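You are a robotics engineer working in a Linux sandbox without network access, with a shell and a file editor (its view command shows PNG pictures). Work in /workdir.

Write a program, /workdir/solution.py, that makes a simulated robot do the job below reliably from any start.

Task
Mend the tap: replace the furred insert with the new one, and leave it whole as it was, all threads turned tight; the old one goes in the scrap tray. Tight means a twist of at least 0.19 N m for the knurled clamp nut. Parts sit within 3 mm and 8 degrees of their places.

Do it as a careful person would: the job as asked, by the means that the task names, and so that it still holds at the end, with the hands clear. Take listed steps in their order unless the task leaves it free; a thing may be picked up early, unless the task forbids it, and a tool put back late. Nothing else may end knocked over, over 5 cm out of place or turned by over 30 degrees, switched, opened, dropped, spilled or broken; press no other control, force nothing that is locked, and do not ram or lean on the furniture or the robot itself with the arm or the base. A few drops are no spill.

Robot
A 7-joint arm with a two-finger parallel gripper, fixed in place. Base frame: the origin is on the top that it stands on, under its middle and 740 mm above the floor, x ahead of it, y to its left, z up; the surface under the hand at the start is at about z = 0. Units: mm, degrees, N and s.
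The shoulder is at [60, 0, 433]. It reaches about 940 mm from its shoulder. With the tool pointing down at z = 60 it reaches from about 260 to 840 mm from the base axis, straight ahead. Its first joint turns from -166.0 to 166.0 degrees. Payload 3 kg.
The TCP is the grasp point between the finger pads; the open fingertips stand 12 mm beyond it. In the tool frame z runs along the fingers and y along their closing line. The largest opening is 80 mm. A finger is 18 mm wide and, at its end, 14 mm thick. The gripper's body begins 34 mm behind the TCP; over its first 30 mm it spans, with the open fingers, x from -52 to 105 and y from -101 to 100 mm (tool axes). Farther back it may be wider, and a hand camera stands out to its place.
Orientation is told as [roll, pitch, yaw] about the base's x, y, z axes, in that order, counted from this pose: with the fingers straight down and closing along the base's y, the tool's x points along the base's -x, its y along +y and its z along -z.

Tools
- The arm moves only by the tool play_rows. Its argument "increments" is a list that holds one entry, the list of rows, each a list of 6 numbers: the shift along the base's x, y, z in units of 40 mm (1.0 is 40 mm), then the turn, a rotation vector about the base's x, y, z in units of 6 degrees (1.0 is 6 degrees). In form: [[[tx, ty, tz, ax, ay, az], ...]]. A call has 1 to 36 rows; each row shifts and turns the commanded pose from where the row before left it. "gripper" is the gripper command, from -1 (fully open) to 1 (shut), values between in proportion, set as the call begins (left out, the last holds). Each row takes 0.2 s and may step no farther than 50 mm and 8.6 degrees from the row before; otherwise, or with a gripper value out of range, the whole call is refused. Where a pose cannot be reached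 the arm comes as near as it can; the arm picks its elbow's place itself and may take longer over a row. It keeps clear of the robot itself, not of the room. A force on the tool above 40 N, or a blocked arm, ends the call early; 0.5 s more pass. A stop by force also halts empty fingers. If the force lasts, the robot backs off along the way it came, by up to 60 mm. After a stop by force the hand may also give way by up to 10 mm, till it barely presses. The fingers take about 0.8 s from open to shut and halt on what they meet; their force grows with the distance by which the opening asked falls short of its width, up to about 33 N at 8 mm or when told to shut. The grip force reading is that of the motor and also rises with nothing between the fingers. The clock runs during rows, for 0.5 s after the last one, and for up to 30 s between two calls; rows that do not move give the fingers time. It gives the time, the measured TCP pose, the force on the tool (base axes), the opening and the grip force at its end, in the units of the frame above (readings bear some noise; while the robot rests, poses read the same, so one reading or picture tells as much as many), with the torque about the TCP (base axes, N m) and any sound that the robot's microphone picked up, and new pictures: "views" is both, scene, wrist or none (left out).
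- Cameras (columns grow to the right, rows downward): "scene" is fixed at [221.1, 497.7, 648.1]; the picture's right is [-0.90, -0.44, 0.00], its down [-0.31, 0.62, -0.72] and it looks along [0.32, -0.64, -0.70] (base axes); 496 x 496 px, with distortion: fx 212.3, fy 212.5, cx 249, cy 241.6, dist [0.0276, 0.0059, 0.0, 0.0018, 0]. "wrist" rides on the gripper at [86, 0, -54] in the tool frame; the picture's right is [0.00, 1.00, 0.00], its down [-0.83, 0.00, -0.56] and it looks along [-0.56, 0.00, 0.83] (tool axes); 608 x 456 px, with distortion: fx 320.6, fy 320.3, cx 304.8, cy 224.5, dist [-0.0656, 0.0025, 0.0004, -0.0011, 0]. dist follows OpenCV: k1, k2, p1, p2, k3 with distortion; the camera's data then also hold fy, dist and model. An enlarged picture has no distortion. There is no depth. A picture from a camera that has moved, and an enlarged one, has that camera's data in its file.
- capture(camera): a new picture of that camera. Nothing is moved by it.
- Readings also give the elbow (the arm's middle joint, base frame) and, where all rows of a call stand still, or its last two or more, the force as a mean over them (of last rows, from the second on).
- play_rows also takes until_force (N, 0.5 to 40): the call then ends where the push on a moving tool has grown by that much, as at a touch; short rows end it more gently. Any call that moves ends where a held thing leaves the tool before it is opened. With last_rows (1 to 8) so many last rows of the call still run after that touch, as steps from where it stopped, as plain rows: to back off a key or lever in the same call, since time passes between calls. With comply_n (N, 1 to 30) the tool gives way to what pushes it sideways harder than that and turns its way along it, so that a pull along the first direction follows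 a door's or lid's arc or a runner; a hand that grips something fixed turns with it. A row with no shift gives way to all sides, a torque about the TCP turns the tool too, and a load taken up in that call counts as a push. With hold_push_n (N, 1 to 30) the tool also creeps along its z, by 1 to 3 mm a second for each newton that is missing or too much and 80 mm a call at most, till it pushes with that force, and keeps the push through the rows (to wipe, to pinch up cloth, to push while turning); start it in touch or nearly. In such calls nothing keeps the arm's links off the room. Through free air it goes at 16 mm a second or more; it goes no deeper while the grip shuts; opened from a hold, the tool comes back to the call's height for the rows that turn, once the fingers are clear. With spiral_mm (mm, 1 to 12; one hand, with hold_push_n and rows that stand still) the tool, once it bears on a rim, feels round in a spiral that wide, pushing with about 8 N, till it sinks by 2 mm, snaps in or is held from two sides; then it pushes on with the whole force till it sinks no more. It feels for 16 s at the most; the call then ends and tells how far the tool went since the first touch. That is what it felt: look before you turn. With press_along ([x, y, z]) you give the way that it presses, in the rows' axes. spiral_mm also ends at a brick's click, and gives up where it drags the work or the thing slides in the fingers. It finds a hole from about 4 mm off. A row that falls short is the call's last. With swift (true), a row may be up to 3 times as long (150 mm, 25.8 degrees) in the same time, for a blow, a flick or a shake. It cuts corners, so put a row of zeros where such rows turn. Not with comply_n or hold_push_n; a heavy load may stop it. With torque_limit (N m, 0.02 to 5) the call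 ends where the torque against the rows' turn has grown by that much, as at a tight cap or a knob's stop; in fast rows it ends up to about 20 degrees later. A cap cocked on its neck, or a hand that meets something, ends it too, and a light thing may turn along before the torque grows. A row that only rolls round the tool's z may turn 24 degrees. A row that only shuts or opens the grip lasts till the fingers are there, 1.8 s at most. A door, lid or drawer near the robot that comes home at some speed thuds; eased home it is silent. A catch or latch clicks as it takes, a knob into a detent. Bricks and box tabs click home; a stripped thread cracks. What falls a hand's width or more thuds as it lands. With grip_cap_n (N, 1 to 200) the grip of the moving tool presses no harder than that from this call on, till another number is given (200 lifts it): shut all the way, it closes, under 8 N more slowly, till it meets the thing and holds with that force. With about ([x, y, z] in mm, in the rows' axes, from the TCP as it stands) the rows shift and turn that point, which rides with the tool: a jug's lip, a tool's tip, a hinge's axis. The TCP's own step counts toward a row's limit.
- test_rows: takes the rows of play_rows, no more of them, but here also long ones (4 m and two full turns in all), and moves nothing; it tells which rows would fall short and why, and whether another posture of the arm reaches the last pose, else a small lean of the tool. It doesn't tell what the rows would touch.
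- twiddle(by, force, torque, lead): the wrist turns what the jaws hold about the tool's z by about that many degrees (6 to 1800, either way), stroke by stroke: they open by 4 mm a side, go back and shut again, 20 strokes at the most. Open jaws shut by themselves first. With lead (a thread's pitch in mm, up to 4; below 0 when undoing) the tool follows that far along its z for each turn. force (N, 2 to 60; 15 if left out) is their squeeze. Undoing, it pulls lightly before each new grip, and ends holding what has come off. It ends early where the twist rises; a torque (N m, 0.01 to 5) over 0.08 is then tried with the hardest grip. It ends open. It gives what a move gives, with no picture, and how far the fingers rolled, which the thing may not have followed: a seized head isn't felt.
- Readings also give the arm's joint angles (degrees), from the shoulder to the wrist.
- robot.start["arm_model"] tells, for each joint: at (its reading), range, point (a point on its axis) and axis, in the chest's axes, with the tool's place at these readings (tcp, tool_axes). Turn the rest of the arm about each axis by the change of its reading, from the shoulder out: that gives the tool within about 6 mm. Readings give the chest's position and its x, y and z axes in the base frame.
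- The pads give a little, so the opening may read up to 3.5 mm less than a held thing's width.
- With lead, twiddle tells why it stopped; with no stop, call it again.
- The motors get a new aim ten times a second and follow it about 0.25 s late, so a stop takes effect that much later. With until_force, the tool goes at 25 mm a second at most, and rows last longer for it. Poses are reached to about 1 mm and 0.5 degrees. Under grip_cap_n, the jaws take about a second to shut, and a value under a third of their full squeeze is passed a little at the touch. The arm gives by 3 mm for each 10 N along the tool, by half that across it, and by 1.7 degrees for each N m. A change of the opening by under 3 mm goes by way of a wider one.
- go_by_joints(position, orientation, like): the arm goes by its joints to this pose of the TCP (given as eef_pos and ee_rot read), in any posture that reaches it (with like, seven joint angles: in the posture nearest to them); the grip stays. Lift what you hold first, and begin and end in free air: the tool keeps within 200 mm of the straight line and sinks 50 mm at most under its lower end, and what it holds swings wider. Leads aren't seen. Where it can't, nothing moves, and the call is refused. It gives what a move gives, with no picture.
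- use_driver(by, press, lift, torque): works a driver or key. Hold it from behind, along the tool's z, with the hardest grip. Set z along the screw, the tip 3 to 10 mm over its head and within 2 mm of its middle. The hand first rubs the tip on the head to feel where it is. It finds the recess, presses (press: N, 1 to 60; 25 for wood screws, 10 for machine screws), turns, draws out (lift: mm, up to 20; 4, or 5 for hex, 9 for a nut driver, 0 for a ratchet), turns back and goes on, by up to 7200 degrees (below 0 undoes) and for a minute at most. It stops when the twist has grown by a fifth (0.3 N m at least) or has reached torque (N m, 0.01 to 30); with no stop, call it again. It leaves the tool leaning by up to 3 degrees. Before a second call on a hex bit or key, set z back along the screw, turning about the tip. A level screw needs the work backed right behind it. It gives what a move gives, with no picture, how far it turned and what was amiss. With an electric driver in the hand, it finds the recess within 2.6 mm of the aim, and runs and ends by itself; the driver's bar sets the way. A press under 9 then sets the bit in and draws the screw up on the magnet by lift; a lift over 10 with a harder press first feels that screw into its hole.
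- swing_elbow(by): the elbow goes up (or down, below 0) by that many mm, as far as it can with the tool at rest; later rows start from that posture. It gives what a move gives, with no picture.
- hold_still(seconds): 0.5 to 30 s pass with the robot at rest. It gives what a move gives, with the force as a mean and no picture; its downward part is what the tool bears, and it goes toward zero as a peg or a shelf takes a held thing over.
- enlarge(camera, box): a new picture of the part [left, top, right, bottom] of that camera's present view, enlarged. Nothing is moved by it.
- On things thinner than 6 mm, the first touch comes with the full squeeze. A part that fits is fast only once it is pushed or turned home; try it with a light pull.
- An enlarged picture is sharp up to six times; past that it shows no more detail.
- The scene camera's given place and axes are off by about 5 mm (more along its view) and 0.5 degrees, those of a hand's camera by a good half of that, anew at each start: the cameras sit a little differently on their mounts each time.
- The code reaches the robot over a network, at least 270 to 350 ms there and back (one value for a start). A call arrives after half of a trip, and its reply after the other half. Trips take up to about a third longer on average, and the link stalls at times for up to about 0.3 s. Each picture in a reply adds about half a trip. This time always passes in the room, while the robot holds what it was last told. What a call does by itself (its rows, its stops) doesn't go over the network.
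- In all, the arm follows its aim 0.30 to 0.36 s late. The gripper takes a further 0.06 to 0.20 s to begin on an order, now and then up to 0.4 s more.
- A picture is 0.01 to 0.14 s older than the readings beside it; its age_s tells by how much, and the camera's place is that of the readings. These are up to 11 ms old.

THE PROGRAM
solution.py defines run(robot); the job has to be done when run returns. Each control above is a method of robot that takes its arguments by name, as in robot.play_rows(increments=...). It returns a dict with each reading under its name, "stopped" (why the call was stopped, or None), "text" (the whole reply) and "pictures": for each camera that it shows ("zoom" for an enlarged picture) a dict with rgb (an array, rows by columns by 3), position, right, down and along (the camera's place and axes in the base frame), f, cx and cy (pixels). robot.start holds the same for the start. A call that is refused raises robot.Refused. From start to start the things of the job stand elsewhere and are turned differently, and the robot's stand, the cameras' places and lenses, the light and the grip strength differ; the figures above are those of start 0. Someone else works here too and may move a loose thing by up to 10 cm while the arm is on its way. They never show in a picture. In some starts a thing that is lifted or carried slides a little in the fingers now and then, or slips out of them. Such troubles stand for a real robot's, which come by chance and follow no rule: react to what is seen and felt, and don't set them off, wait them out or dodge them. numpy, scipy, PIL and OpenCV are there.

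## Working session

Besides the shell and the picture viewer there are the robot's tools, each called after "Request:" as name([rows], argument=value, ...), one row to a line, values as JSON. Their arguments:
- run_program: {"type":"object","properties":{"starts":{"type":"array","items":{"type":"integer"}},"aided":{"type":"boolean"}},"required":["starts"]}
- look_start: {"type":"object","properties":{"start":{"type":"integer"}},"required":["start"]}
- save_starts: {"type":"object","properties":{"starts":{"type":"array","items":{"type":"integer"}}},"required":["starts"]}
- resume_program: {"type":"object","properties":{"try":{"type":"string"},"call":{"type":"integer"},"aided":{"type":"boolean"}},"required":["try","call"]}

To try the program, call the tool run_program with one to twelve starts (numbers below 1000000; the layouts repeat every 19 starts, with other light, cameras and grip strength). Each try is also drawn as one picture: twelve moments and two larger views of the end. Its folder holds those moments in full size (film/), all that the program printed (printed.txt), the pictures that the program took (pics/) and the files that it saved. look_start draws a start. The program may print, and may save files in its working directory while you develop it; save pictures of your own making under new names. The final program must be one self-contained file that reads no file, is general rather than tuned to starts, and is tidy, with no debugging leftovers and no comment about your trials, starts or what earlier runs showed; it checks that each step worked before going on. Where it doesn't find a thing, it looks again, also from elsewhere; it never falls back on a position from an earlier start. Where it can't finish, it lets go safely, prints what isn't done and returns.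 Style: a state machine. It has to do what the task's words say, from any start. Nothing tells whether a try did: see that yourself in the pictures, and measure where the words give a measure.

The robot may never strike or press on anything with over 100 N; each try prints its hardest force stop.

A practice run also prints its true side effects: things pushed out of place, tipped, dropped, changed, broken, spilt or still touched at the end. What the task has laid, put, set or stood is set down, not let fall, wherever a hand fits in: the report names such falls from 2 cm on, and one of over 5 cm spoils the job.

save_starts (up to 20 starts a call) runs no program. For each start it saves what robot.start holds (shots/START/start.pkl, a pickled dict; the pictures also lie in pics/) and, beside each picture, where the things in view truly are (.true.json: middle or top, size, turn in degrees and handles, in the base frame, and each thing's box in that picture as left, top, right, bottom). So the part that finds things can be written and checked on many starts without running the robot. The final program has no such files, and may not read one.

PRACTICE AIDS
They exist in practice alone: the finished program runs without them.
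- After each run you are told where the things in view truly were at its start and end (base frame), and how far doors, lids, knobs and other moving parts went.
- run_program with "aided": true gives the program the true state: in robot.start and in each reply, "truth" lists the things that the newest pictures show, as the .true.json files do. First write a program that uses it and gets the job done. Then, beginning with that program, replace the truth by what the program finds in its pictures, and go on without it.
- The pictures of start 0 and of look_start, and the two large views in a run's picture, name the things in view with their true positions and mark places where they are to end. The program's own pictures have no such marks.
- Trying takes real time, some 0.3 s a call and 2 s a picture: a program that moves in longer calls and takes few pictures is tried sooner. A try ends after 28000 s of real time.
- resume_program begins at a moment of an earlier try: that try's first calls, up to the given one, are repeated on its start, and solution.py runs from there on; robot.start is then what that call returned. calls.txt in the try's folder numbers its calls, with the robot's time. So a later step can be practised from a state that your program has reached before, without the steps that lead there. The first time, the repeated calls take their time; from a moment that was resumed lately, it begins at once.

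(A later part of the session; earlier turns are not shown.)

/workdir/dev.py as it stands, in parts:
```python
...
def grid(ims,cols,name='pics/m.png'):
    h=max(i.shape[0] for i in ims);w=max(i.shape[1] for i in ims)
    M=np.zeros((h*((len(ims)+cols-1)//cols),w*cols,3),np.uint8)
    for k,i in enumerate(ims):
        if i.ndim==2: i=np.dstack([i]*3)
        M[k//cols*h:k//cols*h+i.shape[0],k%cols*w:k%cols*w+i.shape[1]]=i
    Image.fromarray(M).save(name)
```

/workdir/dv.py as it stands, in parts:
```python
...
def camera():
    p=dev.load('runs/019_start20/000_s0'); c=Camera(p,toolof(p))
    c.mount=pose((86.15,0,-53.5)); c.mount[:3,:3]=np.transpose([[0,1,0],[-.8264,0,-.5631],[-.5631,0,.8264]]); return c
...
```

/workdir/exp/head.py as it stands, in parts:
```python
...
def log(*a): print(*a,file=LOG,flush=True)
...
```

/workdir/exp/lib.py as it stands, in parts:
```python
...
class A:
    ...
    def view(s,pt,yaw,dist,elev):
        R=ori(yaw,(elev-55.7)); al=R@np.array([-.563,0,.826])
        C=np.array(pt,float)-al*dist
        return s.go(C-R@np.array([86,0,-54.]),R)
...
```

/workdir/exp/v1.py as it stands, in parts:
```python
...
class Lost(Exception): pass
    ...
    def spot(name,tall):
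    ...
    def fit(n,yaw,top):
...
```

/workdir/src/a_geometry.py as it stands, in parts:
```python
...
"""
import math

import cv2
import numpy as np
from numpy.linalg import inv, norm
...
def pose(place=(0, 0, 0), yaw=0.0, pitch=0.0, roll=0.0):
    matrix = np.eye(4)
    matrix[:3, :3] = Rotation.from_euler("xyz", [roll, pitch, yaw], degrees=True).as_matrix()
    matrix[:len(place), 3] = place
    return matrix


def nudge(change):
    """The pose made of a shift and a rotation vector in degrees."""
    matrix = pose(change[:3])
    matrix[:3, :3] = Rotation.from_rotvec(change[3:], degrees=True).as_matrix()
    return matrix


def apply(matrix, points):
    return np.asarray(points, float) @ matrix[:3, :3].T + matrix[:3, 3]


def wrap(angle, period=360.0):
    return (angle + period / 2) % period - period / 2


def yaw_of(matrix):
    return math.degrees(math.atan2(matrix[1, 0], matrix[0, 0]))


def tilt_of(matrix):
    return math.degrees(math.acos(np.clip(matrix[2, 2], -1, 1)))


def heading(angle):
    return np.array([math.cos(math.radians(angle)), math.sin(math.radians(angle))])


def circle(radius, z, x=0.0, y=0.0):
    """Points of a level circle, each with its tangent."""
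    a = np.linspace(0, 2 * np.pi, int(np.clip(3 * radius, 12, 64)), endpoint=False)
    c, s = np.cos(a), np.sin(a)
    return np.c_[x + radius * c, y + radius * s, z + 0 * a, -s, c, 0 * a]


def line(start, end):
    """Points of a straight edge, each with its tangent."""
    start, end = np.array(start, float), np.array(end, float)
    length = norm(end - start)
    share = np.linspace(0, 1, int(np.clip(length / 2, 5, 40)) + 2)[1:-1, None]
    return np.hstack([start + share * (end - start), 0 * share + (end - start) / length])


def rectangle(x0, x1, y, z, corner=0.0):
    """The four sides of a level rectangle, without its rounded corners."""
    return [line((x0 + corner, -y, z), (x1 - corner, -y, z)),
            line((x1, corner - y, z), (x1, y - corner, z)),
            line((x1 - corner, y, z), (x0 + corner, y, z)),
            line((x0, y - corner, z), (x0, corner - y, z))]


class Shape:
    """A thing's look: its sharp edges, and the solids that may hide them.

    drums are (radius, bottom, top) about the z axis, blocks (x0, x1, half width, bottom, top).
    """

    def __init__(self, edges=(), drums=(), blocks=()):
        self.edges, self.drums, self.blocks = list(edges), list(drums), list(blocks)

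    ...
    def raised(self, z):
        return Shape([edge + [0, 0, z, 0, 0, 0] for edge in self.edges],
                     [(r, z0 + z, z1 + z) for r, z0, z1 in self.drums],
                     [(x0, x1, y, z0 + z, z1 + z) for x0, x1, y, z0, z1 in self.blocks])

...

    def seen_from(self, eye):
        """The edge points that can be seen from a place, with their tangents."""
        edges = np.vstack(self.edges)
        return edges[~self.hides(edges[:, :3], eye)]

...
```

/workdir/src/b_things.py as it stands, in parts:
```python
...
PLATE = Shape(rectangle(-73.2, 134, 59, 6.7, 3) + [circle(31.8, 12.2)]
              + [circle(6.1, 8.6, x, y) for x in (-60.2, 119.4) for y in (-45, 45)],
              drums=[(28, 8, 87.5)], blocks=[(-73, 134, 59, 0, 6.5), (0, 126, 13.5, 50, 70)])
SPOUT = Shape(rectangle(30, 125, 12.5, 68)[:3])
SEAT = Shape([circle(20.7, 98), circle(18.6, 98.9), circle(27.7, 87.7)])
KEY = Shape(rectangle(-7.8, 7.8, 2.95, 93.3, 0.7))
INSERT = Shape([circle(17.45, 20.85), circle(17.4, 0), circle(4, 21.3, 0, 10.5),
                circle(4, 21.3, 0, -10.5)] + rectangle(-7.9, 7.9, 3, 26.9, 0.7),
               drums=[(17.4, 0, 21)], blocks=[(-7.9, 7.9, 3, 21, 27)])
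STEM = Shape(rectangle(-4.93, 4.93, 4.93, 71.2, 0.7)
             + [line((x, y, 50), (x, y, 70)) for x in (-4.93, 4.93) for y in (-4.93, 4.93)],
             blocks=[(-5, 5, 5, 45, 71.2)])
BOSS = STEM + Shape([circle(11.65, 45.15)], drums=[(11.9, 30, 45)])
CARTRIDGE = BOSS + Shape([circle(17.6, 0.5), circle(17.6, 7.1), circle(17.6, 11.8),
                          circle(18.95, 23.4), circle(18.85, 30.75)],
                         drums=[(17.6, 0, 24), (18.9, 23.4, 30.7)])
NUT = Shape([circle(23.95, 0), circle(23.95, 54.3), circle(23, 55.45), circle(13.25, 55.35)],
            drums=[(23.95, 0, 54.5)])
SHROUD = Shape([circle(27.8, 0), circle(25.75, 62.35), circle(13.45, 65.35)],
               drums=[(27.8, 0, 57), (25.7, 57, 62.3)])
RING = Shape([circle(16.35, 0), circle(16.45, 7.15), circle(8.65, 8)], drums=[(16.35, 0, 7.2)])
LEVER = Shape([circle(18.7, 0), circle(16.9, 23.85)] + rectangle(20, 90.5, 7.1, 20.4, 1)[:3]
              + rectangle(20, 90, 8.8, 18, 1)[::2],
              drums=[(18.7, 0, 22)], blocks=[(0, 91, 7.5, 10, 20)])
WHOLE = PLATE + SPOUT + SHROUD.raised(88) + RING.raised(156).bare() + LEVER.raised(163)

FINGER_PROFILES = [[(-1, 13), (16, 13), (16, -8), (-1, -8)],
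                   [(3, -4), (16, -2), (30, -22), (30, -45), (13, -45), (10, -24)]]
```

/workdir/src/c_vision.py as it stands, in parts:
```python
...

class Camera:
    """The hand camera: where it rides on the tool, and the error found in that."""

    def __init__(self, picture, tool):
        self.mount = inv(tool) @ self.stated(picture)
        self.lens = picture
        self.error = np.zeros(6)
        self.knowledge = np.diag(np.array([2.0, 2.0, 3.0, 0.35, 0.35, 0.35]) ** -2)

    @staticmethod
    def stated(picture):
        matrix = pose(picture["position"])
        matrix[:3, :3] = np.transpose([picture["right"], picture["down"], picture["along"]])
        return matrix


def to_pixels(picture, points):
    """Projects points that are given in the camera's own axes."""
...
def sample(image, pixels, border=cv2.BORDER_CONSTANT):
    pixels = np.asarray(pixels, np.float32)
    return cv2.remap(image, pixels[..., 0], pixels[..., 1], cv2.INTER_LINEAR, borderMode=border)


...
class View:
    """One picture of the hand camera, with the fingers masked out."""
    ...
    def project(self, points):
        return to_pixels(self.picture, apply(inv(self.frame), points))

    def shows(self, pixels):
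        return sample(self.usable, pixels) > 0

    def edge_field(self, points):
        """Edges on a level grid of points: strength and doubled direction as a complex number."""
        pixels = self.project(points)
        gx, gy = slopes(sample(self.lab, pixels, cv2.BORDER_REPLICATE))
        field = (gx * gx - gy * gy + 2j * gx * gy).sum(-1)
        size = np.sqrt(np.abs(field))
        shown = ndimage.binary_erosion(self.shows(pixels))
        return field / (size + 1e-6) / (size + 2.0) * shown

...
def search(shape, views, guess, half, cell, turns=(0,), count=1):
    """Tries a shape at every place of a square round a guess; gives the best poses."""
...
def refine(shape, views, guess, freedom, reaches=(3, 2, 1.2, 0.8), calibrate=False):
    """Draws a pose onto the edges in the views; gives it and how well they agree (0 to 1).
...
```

View /workdir/pics/m.png

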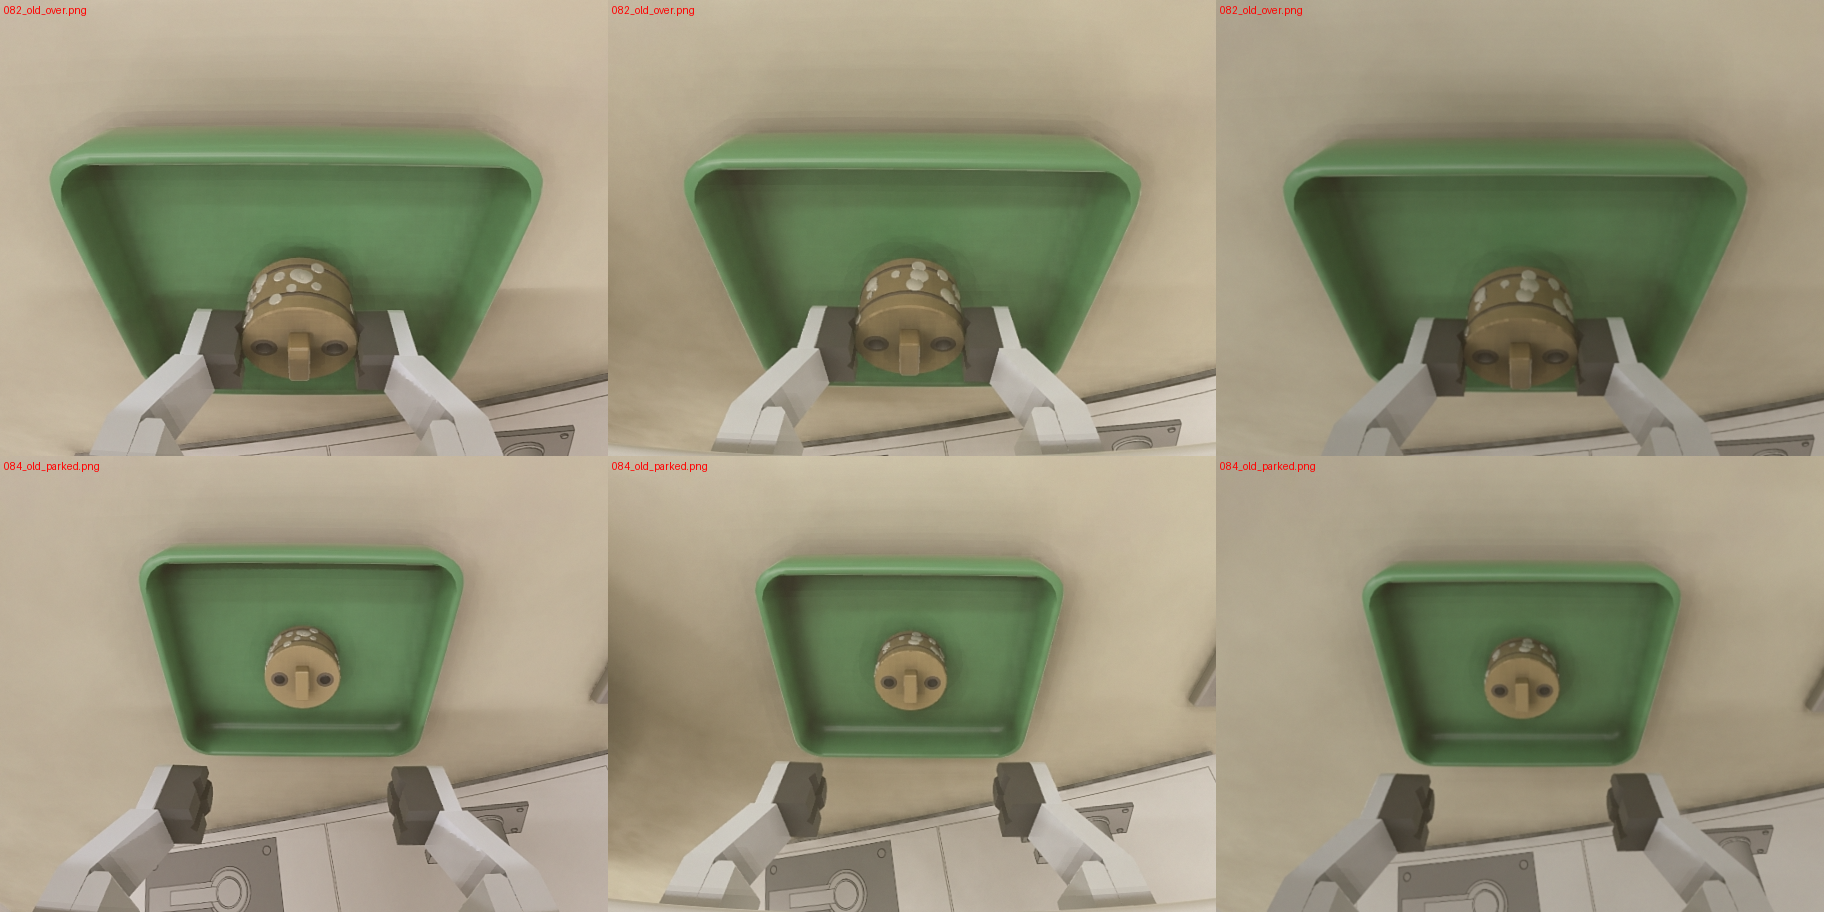

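```bash
cd /workdir; python3 - <<'E'
import re
p='src/a_geometry.py'; s=open(p).read()
s=s.replace("import math\n\nimport cv2","import math\nfrom dataclasses import dataclass, field\n\nimport cv2")
s=s.replace('''def apply(matrix, points):''','''def raised(matrix, z):
    return pose((0, 0, z)) @ matrix


def moved_to(matrix, place):
    moved = matrix.copy()
    moved[:len(place), 3] = place
    return moved


def apart(a, b):
    """The level distance between two poses."""
    return norm(a[:2, 3] - b[:2, 3])


def apply(matrix, points):''')
s=s.replace('''def line(start, end):
    """Points of a straight edge, each with its tangent."""''','''def line(start, end, spacing=2.0):
    """Points of a straight edge, each with its tangent."""''').replace("int(np.clip(length / 2, 5, 40))","int(np.clip(length / spacing, 5, 40))")
s=s[:s.index('def rectangle')]+'''def rectangle(x0, x1, y, z, corner=0.0, spacing=2.0):
    """The four sides of a level rectangle, without its rounded corners."""
    return [line((x0 + corner, -y, z), (x1 - corner, -y, z), spacing),
            line((x1, corner - y, z), (x1, y - corner, z), spacing),
            line((x1 - corner, y, z), (x0 + corner, y, z), spacing),
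            line((x0, y - corner, z), (x0, corner - y, z), spacing)]


'''+s[s.index('class Shape'):]
s=s.replace('''    def seen_from(self, eye):''','''    def boxes(self):
        """The solids' bounding boxes, each as two opposite corners."""
        return ([((-r, -r, z0), (r, r, z1)) for r, z0, z1 in self.drums]
                + [((x0, -y, z0), (x1, y, z1)) for x0, x1, y, z0, z1 in self.blocks])

    def outline(self):
        """Points all over the outside."""
        rings = [circle(r, z) for r, z0, z1 in self.drums for z in np.arange(z1, z0, -20)]
        rims = [side for x0, x1, y, _, z1 in self.blocks for side in rectangle(x0, x1, y, z1)]
        return np.vstack(self.edges + rings + rims)[::3, :3]

    def seen_from(self, eye):''')
open(p,'w').write(s)

p='src/b_things.py'; s=open(p).read()
s=s.replace("SEAT = Shape([circle(20.7, 98), circle(18.6, 98.9), circle(27.7, 87.7)])\nKEY = Shape(rectangle(-7.8, 7.8, 2.95, 93.3, 0.7))\n",
 "SEAT = Shape([circle(20.7, 98), circle(18.6, 98.9), circle(27.7, 87.7)], drums=[(20.7, 88, 98)])\n")
s=s.replace("BOSS = STEM +","STEM_END = Shape(rectangle(-4.8, 4.8, 4.8, 71.3, 0.9, 0.45))\nBOSS = STEM +")
s=s[:s.index('\nFINGER_PROFILES')]+'''TRAY = Shape(rectangle(-64.7, 64.7, 54.7, 23, 12) + rectangle(-60.5, 60.5, 50.5, 25, 9))
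TRAY_FLOOR = 4.0
NUT_TRAVEL = 5.0

# Weights for the logarithms of red, green and blue: the sum is over 1 on that colour.
BLUE = (-5.0, 0.0, 5.0)
GREEN = (-3.5, 7.0, -3.5)


@dataclass(eq=False)
class Thing:
    """A loose thing: its look, how it is held and fitted, and where it is thought to be."""
    name: str
    shape: Shape
    radius: float
    height: float
    period: float = 0.0   # the turn after which it looks the same; 0 if it is round
    seat: float = 0.0     # the height of its foot in the tap
    mouth: float = 0.0    # the height that its foot must clear on the way in or out
    grip: float = 0.0     # the TCP's height over its foot
    width: float = 0.0    # the opening that holds it
    tint: tuple = None
    likeness: float = 0.7  # the share of its edges that a picture must show
    rest: np.ndarray = field(default_factory=pose)  # how it lies on a level surface
    pose: np.ndarray = None


class Things:
    def __init__(self):
        self.lever = Thing("lever", LEVER, 60, 26, 360, 164.5, 182, 14.5, 37.4, likeness=0.5,
                           rest=pose((0, 0, 2.5), pitch=7))
        self.ring = Thing("heat stop ring", RING, 17, 8, 0, 156, 182, 13.5, 31.7)
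        self.shroud = Thing("shroud", SHROUD, 28, 66, 0, 88, 182, 63, 55, likeness=0.6)
        self.nut = Thing("clamp nut", NUT, 24, 56, 0, 89, 182, 56.5, 47.6, likeness=0.6)
        self.cartridge = Thing("cartridge", CARTRIDGE, 19, 72, 90, 110, 116, 46.5, 23.5)
        self.old = Thing("furred insert", INSERT, 18, 28, 180, 88, 99, 24.5, 33.6)
        self.new = Thing("new insert", INSERT, 18, 28, 180, 88, 99, 24.5, 33.6, BLUE)
        self.tray = Thing("scrap tray", TRAY, 85, 25, 180, tint=GREEN, likeness=0.4)
        self.stack = [self.lever, self.ring, self.shroud, self.nut, self.cartridge]
        self.all = self.stack + [self.old, self.new, self.tray]
'''
open(p,'w').write(s)

p='src/c_vision.py'; s=open(p).read()
s=s.replace('''class Camera:
''','''# The side views of a finger's tip and of its root: out from the pad, and along the tool.
FINGER_PROFILES = [[(-1, 13), (16, 13), (16, -8), (-1, -8)],
                   [(3, -4), (16, -2), (30, -22), (30, -45), (13, -45), (10, -24)]]


class Camera:
''',1)
s=s.replace('''    def edge_field(self''','''    def colours(self, points):
        """The logarithms of red, green and blue at a grid of points, and which of them show."""
        pixels = self.project(points)
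        rgb = cv2.GaussianBlur(np.asarray(self.picture["rgb"], np.float32), (0, 0), 1.2)
        return np.log(sample(rgb, pixels) + 4), self.shows(pixels)

    def edge_field(self''')
s+='''

def has_tint(thing, views, placed):
    if thing.tint is None:
        return True
    spots = apply(placed, circle(0.7 * thing.radius, 0.75 * thing.height)[None, :, :3])
    seen = np.vstack([colours[shown] for colours, shown in (v.colours(spots) for v in views)])
    return len(seen) > 0 and np.median(seen @ thing.tint) > 1


def candidates(thing, views, centre, half):
    """The places in a wide square where a thing may stand on the table, the likeliest first."""
    big = thing.radius > 40
    turns = np.arange(0, thing.period, 5) if big else (0,)
    guess = pose(centre[:2], 0 if thing.pose is None else yaw_of(thing.pose)) @ thing.rest
    places = search(thing.shape, views, guess, half, 4 if big else 2.5, turns,
                    60 if thing.tint else 8)
    places = [place for place in places if has_tint(thing, views, place)][:8]
    fits = [refine(thing.shape, views, place, [5, 5, 0, 0, 0, 6 * big], (5, 3, 2))
            for place in places]
    return [placed for placed, _ in sorted(fits, key=lambda fit: -fit[1])]


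def turns_near(thing):
    """The turns to try about a thing's expected one."""
    span = min(thing.period / 2, 90 if thing.shape is INSERT else 45)
    return np.arange(-span, span + 1, 3)


def locate(thing, view, guess, half):
    """A standing thing's pose, if the view shows it within half (mm) of a guess."""
    freedom = [2, 2, 0, 0, 0, 5 * bool(thing.period)]
    places = search(thing.shape, [view], guess, half, max(1, half / 15), turns_near(thing), 2)
    placed, agreement = max((refine(thing.shape, [view], place, freedom) for place in places),
                            key=lambda fit: fit[1])
    return placed if agreement >= thing.likeness and has_tint(thing, [view], placed) else None


def locate_held(part, view, guess):
    """A part's pose between the fingers, where it may have turned, sunk or tipped."""
    freedom = np.array([2, 2, 1.5, 0, 0, 5.0 * bool(part.period)])
    place = search(part.shape, [view], guess, 4, 0.5, turns_near(part))[0]
    placed, agreement = refine(part.shape, [view], place, freedom)
    tipped, better = refine(part.shape, [view], placed, freedom + [1, 0, 0, 4, 4, 0])
    if part.shape is LEVER or (tilt_of(inv(placed) @ tipped) > 3 and better > agreement + 0.05):
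        placed, agreement = tipped, better
    if part.shape is CARTRIDGE:
        end, _ = max((refine(STEM_END, [view], placed @ pose(yaw=turn), [1, 1, 0.5, 0, 0, 20],
                             (1, 0.6, 0.4, 0.3)) for turn in (0, -10, 10)), key=lambda fit: fit[1])
        placed = placed @ pose(yaw=yaw_of(inv(placed) @ end))
    return placed if agreement >= part.likeness - 0.15 else None


def find_taps(views, centre, half):
    """The places where the whole tap may stand, each with its agreement, the likeliest first."""
    places = search(WHOLE, views, pose(centre[:2]), half, 5, np.arange(0, 360, 4), 3)
    fits = [refine(WHOLE, views, place, [8, 8, 0, 0, 0, 5], (8, 5, 3)) for place in places]
    return sorted(fits, key=lambda fit: -fit[1])


def cluttered(views, grid):
    """Which points of a grid on the table show something other than the bare top."""
    colours, shown = (np.array(x) for x in zip(*(view.colours(grid) for view in views)))
    inner = norm(grid - grid.mean((0, 1)), axis=2) < 300
    red, green, blue = np.moveaxis(colours, -1, 0)
    redness, blueness, light = (x - np.median(x[shown & inner])
                                for x in (red - green, blue - green, green))
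    bare = shown & (np.abs(redness) < 0.07) & (-0.2 < blueness) & (blueness < 0.045)
    return (bare & (light > -0.5)).sum(0) <= 0.55 * shown.sum(0)
'''
open(p,'w').write(s)
E
cat > src/d_arm.py <<'E'


# ---------------------------------------------------------------- the arm

SHOULDER = np.array([60.0, 0.0, 433.0])
DOWN = pose(pitch=180)
WIDE_OPEN = 80.0
LEAST_TWIST, MIDDLE_TWIST, MOST_TWIST = -90.0, 45.0, 180.0


class Setback(Exception):
    """A step did not work; it may be tried again."""


class Slipped(Setback):
    """The part has left the fingers."""


def bearing(place):
    return math.degrees(math.atan2(place[1] - SHOULDER[1], place[0] - SHOULDER[0]))


def twist_of(tool):
    """The hand's turn against the arm's own direction."""
    return wrap(yaw_of(tool @ DOWN) - bearing(tool[:, 3]) - MIDDLE_TWIST) + MIDDLE_TWIST


def upright(place, twist):
    """The tool's pose with the fingers straight down."""
    return pose(place, bearing(place) + twist) @ DOWN


def shortfall(tool):
    """How far a pose must move out from the base (in, below 0) to be well within reach."""
    out = np.r_[heading(bearing(tool[:, 3])), 0]
    offset = tool[:3, 3] - SHOULDER
    wrist = offset - 207 * tool[:3, 2] - 88 * (out - (out @ tool[:3, 2]) * tool[:3, 2])
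    least, most = (math.sqrt(max(r * r - wrist[2] ** 2, 0)) - wrist @ out for r in (200, 703))
    return min(max(0, least, 228 - offset @ out), most)


def within_reach(tool):
    return pose(shortfall(tool) * heading(bearing(tool[:, 3]))) @ tool


def in_reach(tool):
    return shortfall(tool) == 0 and LEAST_TWIST + 10 <= twist_of(tool) <= MOST_TWIST - 10


def between(start, end, shares):
    """Poses on the straight way from one to another, with the wrist turning within its range."""
    def terms(tool):
        lean = tool @ inv(upright(tool[:3, 3], twist_of(tool)))
        return np.r_[tool[:3, 3], twist_of(tool),
                     Rotation.from_matrix(lean[:3, :3]).as_rotvec(degrees=True)]

    first, last = terms(start), terms(end)
    mixes = (first + share * (last - first) for share in shares)
    return [moved_to(nudge(np.r_[0, 0, 0, x[4:]]) @ upright(x[:3], x[3]), x[:3]) for x in mixes]


def rows_through(poses):
    """The rows of play_rows that lead from the first pose through the others."""
    poses = np.array(poses)
    turns = Rotation.from_matrix(poses[1:, :3, :3] @ poses[:-1, :3, :3].transpose(0, 2, 1))
    return np.hstack([np.diff(poses[:, :3, 3], axis=0) / 40, turns.as_rotvec(degrees=True) / 6])


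def leg(start, end, step=42.0, rate=8.0):
    """Poses to an end, at most step mm and rate degrees apart, with a soft start and stop."""
    count = max(norm(end[:3, 3] - start[:3, 3]) / step, abs(twist_of(end) - twist_of(start)) / rate)
    ramp = 3 if step > 10 else 1
    while True:
        count = math.ceil(count) + 1
        speeds = np.minimum(np.minimum(np.arange(count) + 1, np.arange(count, 0, -1)), ramp)
        poses = between(start, end, np.cumsum(speeds) / speeds.sum())
        poses = [within_reach(tool) for tool in poses]
        rows = rows_through([within_reach(start)] + poses)
        over = max(norm(rows[:, :3], axis=1).max() * 40 / step,
                   norm(rows[:, 3:], axis=1).max() * 6 / rate)
        if over <= 1:
            return poses
        count = count * min(over, 1.2) - 0.5


class Arm:
    """Moves the hand, keeps its readings and takes its pictures."""

    def __init__(self, robot):
        self.robot = robot
        self.part = None    # what the fingers hold
        self.held = None    # its pose in the tool's frame
        self.read(robot.start)
        self.aim = self.tool
        self.camera = Camera(robot.start["pictures"]["wrist"], self.tool)

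    def read(self, reply):
        roll, pitch, yaw = reply["ee_rot"]
        self.tool = pose(reply["eef_pos"], yaw, pitch, roll) @ DOWN
        self.opening = reply["grip_width"]
        self.torque = reply["moment"][2]

    def follow(self, poses, opening=None, **options):
        """Plays the rows through the poses; tells whether a touch or twist ended them early."""
        if opening is not None:
            options["gripper"] = float(np.clip(1 - opening / 40, -1, 1))
        guarded = options.keys() & {"until_force", "torque_limit", "hold_push_n"}
        stopped = None
        while poses and not stopped:
            batch, poses = poses[:36], poses[36:]
            rows = rows_through([self.aim] + batch)
            reply = self.robot.play_rows(increments=[rows.tolist()], **options)
            self.read(reply)
            stopped = reply["stopped"] or ""
            short = "out of reach" in reply["text"]
            if "row's line" in stopped:
                self.aim = raised(batch[-1], self.tool[2, 3] - batch[-1][2, 3])
            elif stopped or short or "hold_push_n" in options:
                self.aim = self.tool
            else:
                self.aim = batch[-1]
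            if self.part:
                self.part.pose = self.tool @ self.held
                if self.opening < self.part.width - 6:
                    raise Slipped(f"the {self.part.name} slipped from the fingers")
            if short or (stopped and not guarded):
                raise Setback(stopped or "a pose was out of reach")
        return bool(stopped)

    def move(self, *goals, opening=None):
        """Goes through free air by way of the goals."""
        goals = [within_reach(goal) for goal in goals]
        poses = [tool for start, end in zip([self.aim] + goals, goals) for tool in leg(start, end)]
        self.follow(poses, opening)

    def ease(self, goal, opening=None):
        """Comes slowly to a pose in free air nearby, and learns from what it is missed by."""
        for _ in range(3):
            self.follow(leg(self.aim, goal, 5, 3) + [goal], opening)
            close = norm(self.tool[:3, 3] - goal[:3, 3]) < 1.5
            self.aim = between(self.aim, self.tool, [0.35 if close else 0.8])[0]
            if close:
                return

    def feel(self, z, force, slow=8.0):
        """Goes straight up or down to a height, the last mm slowly; tells whether it touched."""
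        end = raised(self.aim, z - self.aim[2, 3])
        rise = z - self.aim[2, 3]
        near = raised(end, -math.copysign(min(slow, abs(rise)), rise))
        return self.follow(leg(self.aim, near, 5) + leg(near, end, 2), until_force=force)

    def spin(self, twist, rise=0.0, rate=22.0, **options):
        """Turns the hand on the spot."""
        end = upright(raised(self.aim, rise)[:3, 3], twist)
        if tilt_of(self.aim @ DOWN) > 0.01:
            self.follow([upright(self.aim[:3, 3], twist_of(self.aim))])
        return self.follow(leg(self.aim, end, 5, rate), **options)

    def shut_on(self, part):
        """Closes the fingers and makes sure that they hold the part."""
        self.follow([self.aim], opening=0)
        if abs(self.opening - part.width) > 3.5:
            self.follow([self.aim], opening=part.width + 26)
            raise Setback(f"the fingers did not close on the {part.name}")
        self.part, self.held = part, inv(self.tool) @ part.pose
        self.held[1, 3] = 0

    def let_go(self, gap=24.0):
        self.part = None
        self.follow([self.aim], opening=self.opening + gap)

    def look(self):
        picture = self.robot.capture(camera="wrist")["pictures"]["wrist"]
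        return View(self.camera, picture, self.opening)

    def look_at(self, thing, placed, margin):
        """An enlarged view of the room that a thing takes at a pose, with a margin round it."""
        low, high = (f(thing.shape.outline(), 0) for f in (np.min, np.max))
        corners = np.array(np.meshgrid(*zip(low - [margin, margin, 0], high + [margin, margin, 0])))
        to_camera = inv(self.tool @ self.camera.mount) @ placed
        pixels = to_pixels(self.camera.lens, apply(to_camera, corners.reshape(3, -1).T))
        size = np.array(self.camera.lens["rgb"].shape[1::-1])
        pixels = np.clip(pixels, 0, size)
        half = size / 2 * np.clip((np.ptp(pixels, axis=0) / size).max(), 1 / 6, 1)
        if half[0] > 0.45 * size[0]:
            return self.look()
        middle = np.clip((pixels.min(0) + pixels.max(0)) / 2, half, size - half)
        box = [int(x) for x in np.r_[middle - half, middle + half]]
        picture = self.robot.enlarge(camera="wrist", box=box)["pictures"]["zoom"]
        return View(self.camera, picture, self.opening)

    def look_round(self, take=None):
        """Views to four sides from where the hand stands."""
        twists = np.linspace(LEAST_TWIST, MOST_TWIST, 4)
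        views = []
        for twist in twists if twist_of(self.aim) < MIDDLE_TWIST else twists[::-1]:
            self.spin(twist)
            views.append((take or self.look)())
        return views
E
cat > src/e_bench.py <<'E'


# ---------------------------------------------------------------- room to move

HAND_BOXES = [((-52, -101, -150), (40, 101, -34)), ((0, -60, -150), (112, 60, -34))]
WRIST_BOX = [((-250, -100, 135), (40, 100, 500))]
CLUTTER_HEIGHT = 300.0
HOVER = 65.0


def gap_to(boxes, frame, points):
    """The least distance from boxes in a frame to the points; below 0 if some lie inside."""
    local = apply(inv(frame), points)
    gaps = []
    for low, high in boxes:
        outside = np.maximum(low - local, local - high)
        gaps.append(norm(np.maximum(outside, 0), axis=1) + np.minimum(outside.max(1), 0))
    return np.min(gaps, initial=200.0)


def clearance(tool, opening, points, part=None, held=None):
    """The least distance from the hand, the wrist and a held part to the points."""
    half = opening / 2
    fingers = [((-9, -half - 14, -5), (9, half + 14, 12)),
               ((-11, -half - 30, -34), (11, half + 30, -5))]
    points = points[np.abs(points[:, :2] - tool[:2, 3]).max(1) < 290]
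    return min(gap_to(HAND_BOXES + fingers, tool, points),
               gap_to(WRIST_BOX, pose(tool[:3, 3], bearing(tool[:, 3])), points),
               gap_to(part.shape.boxes(), tool @ held, points) if part else np.inf)


class Bench:
    """What stands on the table, and the ways and poses that keep clear of it."""

    CELL, HALF = 5.0, 520.0

    def __init__(self, things):
        self.things = things
        self.tap = None
        self.clutter = np.zeros((0, 3))

    def map_clutter(self, views):
        """Takes whatever is neither bare table nor a known thing to be a tall obstacle."""
        axis = np.arange(-self.HALF, self.HALF + 1, self.CELL)
        self.grid = np.dstack(np.meshgrid(axis, axis, 0)) + self.tap[:3, 3]
        blocked = cluttered(views, self.grid)
        for placed, low, high in ((self.tap, (-90, -75), (165, 75)),
                                  (self.things.tray.pose, (-80, -70), (80, 70)),
                                  (self.things.new.pose, (-32, -32), (32, 32))):
            local = apply(inv(placed), self.grid)[..., :2]
            blocked &= ~((local > low) & (local < high)).all(2)
        blocked = ndimage.binary_opening(blocked, iterations=2)
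        blocked |= ndimage.binary_fill_holes(ndimage.binary_closing(blocked, iterations=4))
        self.room = ndimage.distance_transform_edt(~blocked) * self.CELL
        rim = self.grid[blocked & ~ndimage.binary_erosion(blocked, border_value=1)][::2]
        self.clutter = np.vstack([rim + [0, 0, z] for z in np.arange(CLUTTER_HEIGHT, 0, -29)])

    def solids(self, without=None):
        """Points all over the tap and the loose things."""
        points = [apply(thing.pose, thing.shape.outline()) for thing in self.things.all
                  if thing.pose is not None and thing is not without]
        if self.tap is not None:
            points.append(apply(self.tap, (PLATE + SEAT).outline()))
        return np.vstack(points + [np.zeros((0, 3))])

    def obstacles(self, without=None):
        return np.vstack([self.solids(without), self.clutter])

    def on_tap(self, part):
        return apart(part.pose, self.tap) < 12 and part.pose[2, 3] > 60

    def route(self, arm, goal, opening):
        """The corners of the lowest way up, across and down that keeps clear of everything."""
        solids = self.solids(arm.part)

        def gaps(poses, points):
            return [clearance(tool, opening, points, arm.part, arm.held) for tool in poses]

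        lowest = max(arm.aim[2, 3], goal[2, 3])
        for z in np.arange(lowest, max(lowest + 1, CLUTTER_HEIGHT + 130), 12):
            ends = [within_reach(raised(tool, z - tool[2, 3])) for tool in (arm.aim, goal)]
            across = [within_reach(tool) for tool in between(*ends, np.linspace(0, 1, 20))]
            beside = gaps(across, self.clutter)
            if (min(gaps(across, solids)) > 14
                    and min(beside) > min(14, beside[0] - 5, beside[-1] - 5)):
                break
        corners = [ends[0]] * (z > arm.aim[2, 3] + 1) + [ends[1]] * (z > goal[2, 3] + 1)
        return corners + [goal]

    def grasp(self, part, now, leans=(0,)):
        """The pose in which to take a part, and the room that the hand has in it."""
        obstacles = self.obstacles(part)
        if self.on_tap(part):
            stand, obstacles = pose(part.pose[:3, 3], yaw_of(part.pose)), self.clutter
        else:
            stand = part.pose
        turns = (0, 180) if part.shape is LEVER else range(0, 360, 15)
        options = []
        for lean in leans:
            for turn in turns:
                tool = stand @ pose((0, 0, part.grip), turn, lean) @ DOWN
                room = clearance(tool, part.width + 26, obstacles)
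                merit = (min(room, 25) - 0.1 * abs(lean) - 500 * (not in_reach(tool))
                         - 0.04 * abs(twist_of(tool) - MIDDLE_TWIST)
                         - 0.02 * abs(twist_of(tool) - twist_of(now)))
                options.append((merit, tool, room))
        return max(options, key=lambda option: option[0])[1:]

    def parking(self, part, held, now):
        """The tool's pose that stands a held part on free table, out of later steps' way."""
        obstacles = self.obstacles(part)
        places = self.grid[::4, ::4][self.room[::4, ::4] > 60]
        spread = norm(places[:, :2] - SHOULDER[:2], axis=1)
        cost = norm(places - self.tap[:3, 3], axis=1)
        places = places[np.argsort(np.where((330 < spread) & (spread < 700), cost, np.inf))]
        places = places[:np.count_nonzero((330 < spread) & (spread < 700) & (cost < 330))]
        for ease in (1.0, 0.8, 0.6):
            free = np.ones(len(places), bool)
            for other in self.things.all:
                if other is not part and not self.on_tap(other):
                    tall = max(part.height, other.height) > 40
                    visited = other in (self.things.new, self.things.tray)
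                    least = 60 + other.radius + part.radius + 70 * (tall and visited)
                    free &= norm(places[:, :2] - other.pose[:2, 3], axis=1) > least * ease
            for place in places[free]:
                tools = [pose(place, turn) @ part.rest @ inv(held) for turn in range(0, 360, 30)]
                tools = [tool for tool in tools if abs(twist_of(tool) - MIDDLE_TWIST) < 85]
                for tool in sorted(tools, key=lambda x: abs(twist_of(x) - twist_of(now))):
                    if clearance(tool, part.width + 26, obstacles, part, held) > 40 * ease:
                        return tool
        raise Setback(f"there is no free place for the {part.name}")

    def in_tray(self, part, held):
        """The tool's pose that stands a held part in the tray, as near its middle as it can."""
        obstacles, tray = self.obstacles(part), self.things.tray.pose
        lean_axis = np.r_[heading(bearing(tray[:, 3]) - 90), 0]
        options = []
        for lean in (0, 8, 16, 24):
            lift = TRAY_FLOOR + part.radius * math.sin(math.radians(lean))
            for x, y in np.mgrid[-32:33:8, -24:25:8].reshape(2, -1).T:
                stand = moved_to(nudge(np.r_[0, 0, 0, lean * lean_axis]), apply(tray, (x, y, lift)))
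                if shortfall(stand @ inv(held)) == 0:
                    options.append((0.15 * math.hypot(x, y) + 0.3 * lean, stand))
        best, best_merit = None, -np.inf
        for cost, stand in sorted(options, key=lambda option: option[0])[:14]:
            for turn in range(0, 360, 15):
                tool = stand @ pose(yaw=turn) @ inv(held)
                room = clearance(tool, part.width + 12, obstacles)
                merit = min(room, 15) - cost - 0.02 * abs(twist_of(tool) - MIDDLE_TWIST)
                if in_reach(tool) and merit > best_merit:
                    best, best_merit = tool, merit
        if best is None:
            raise Setback("the scrap tray is out of reach")
        return best
E
```

```text
(no output)
```

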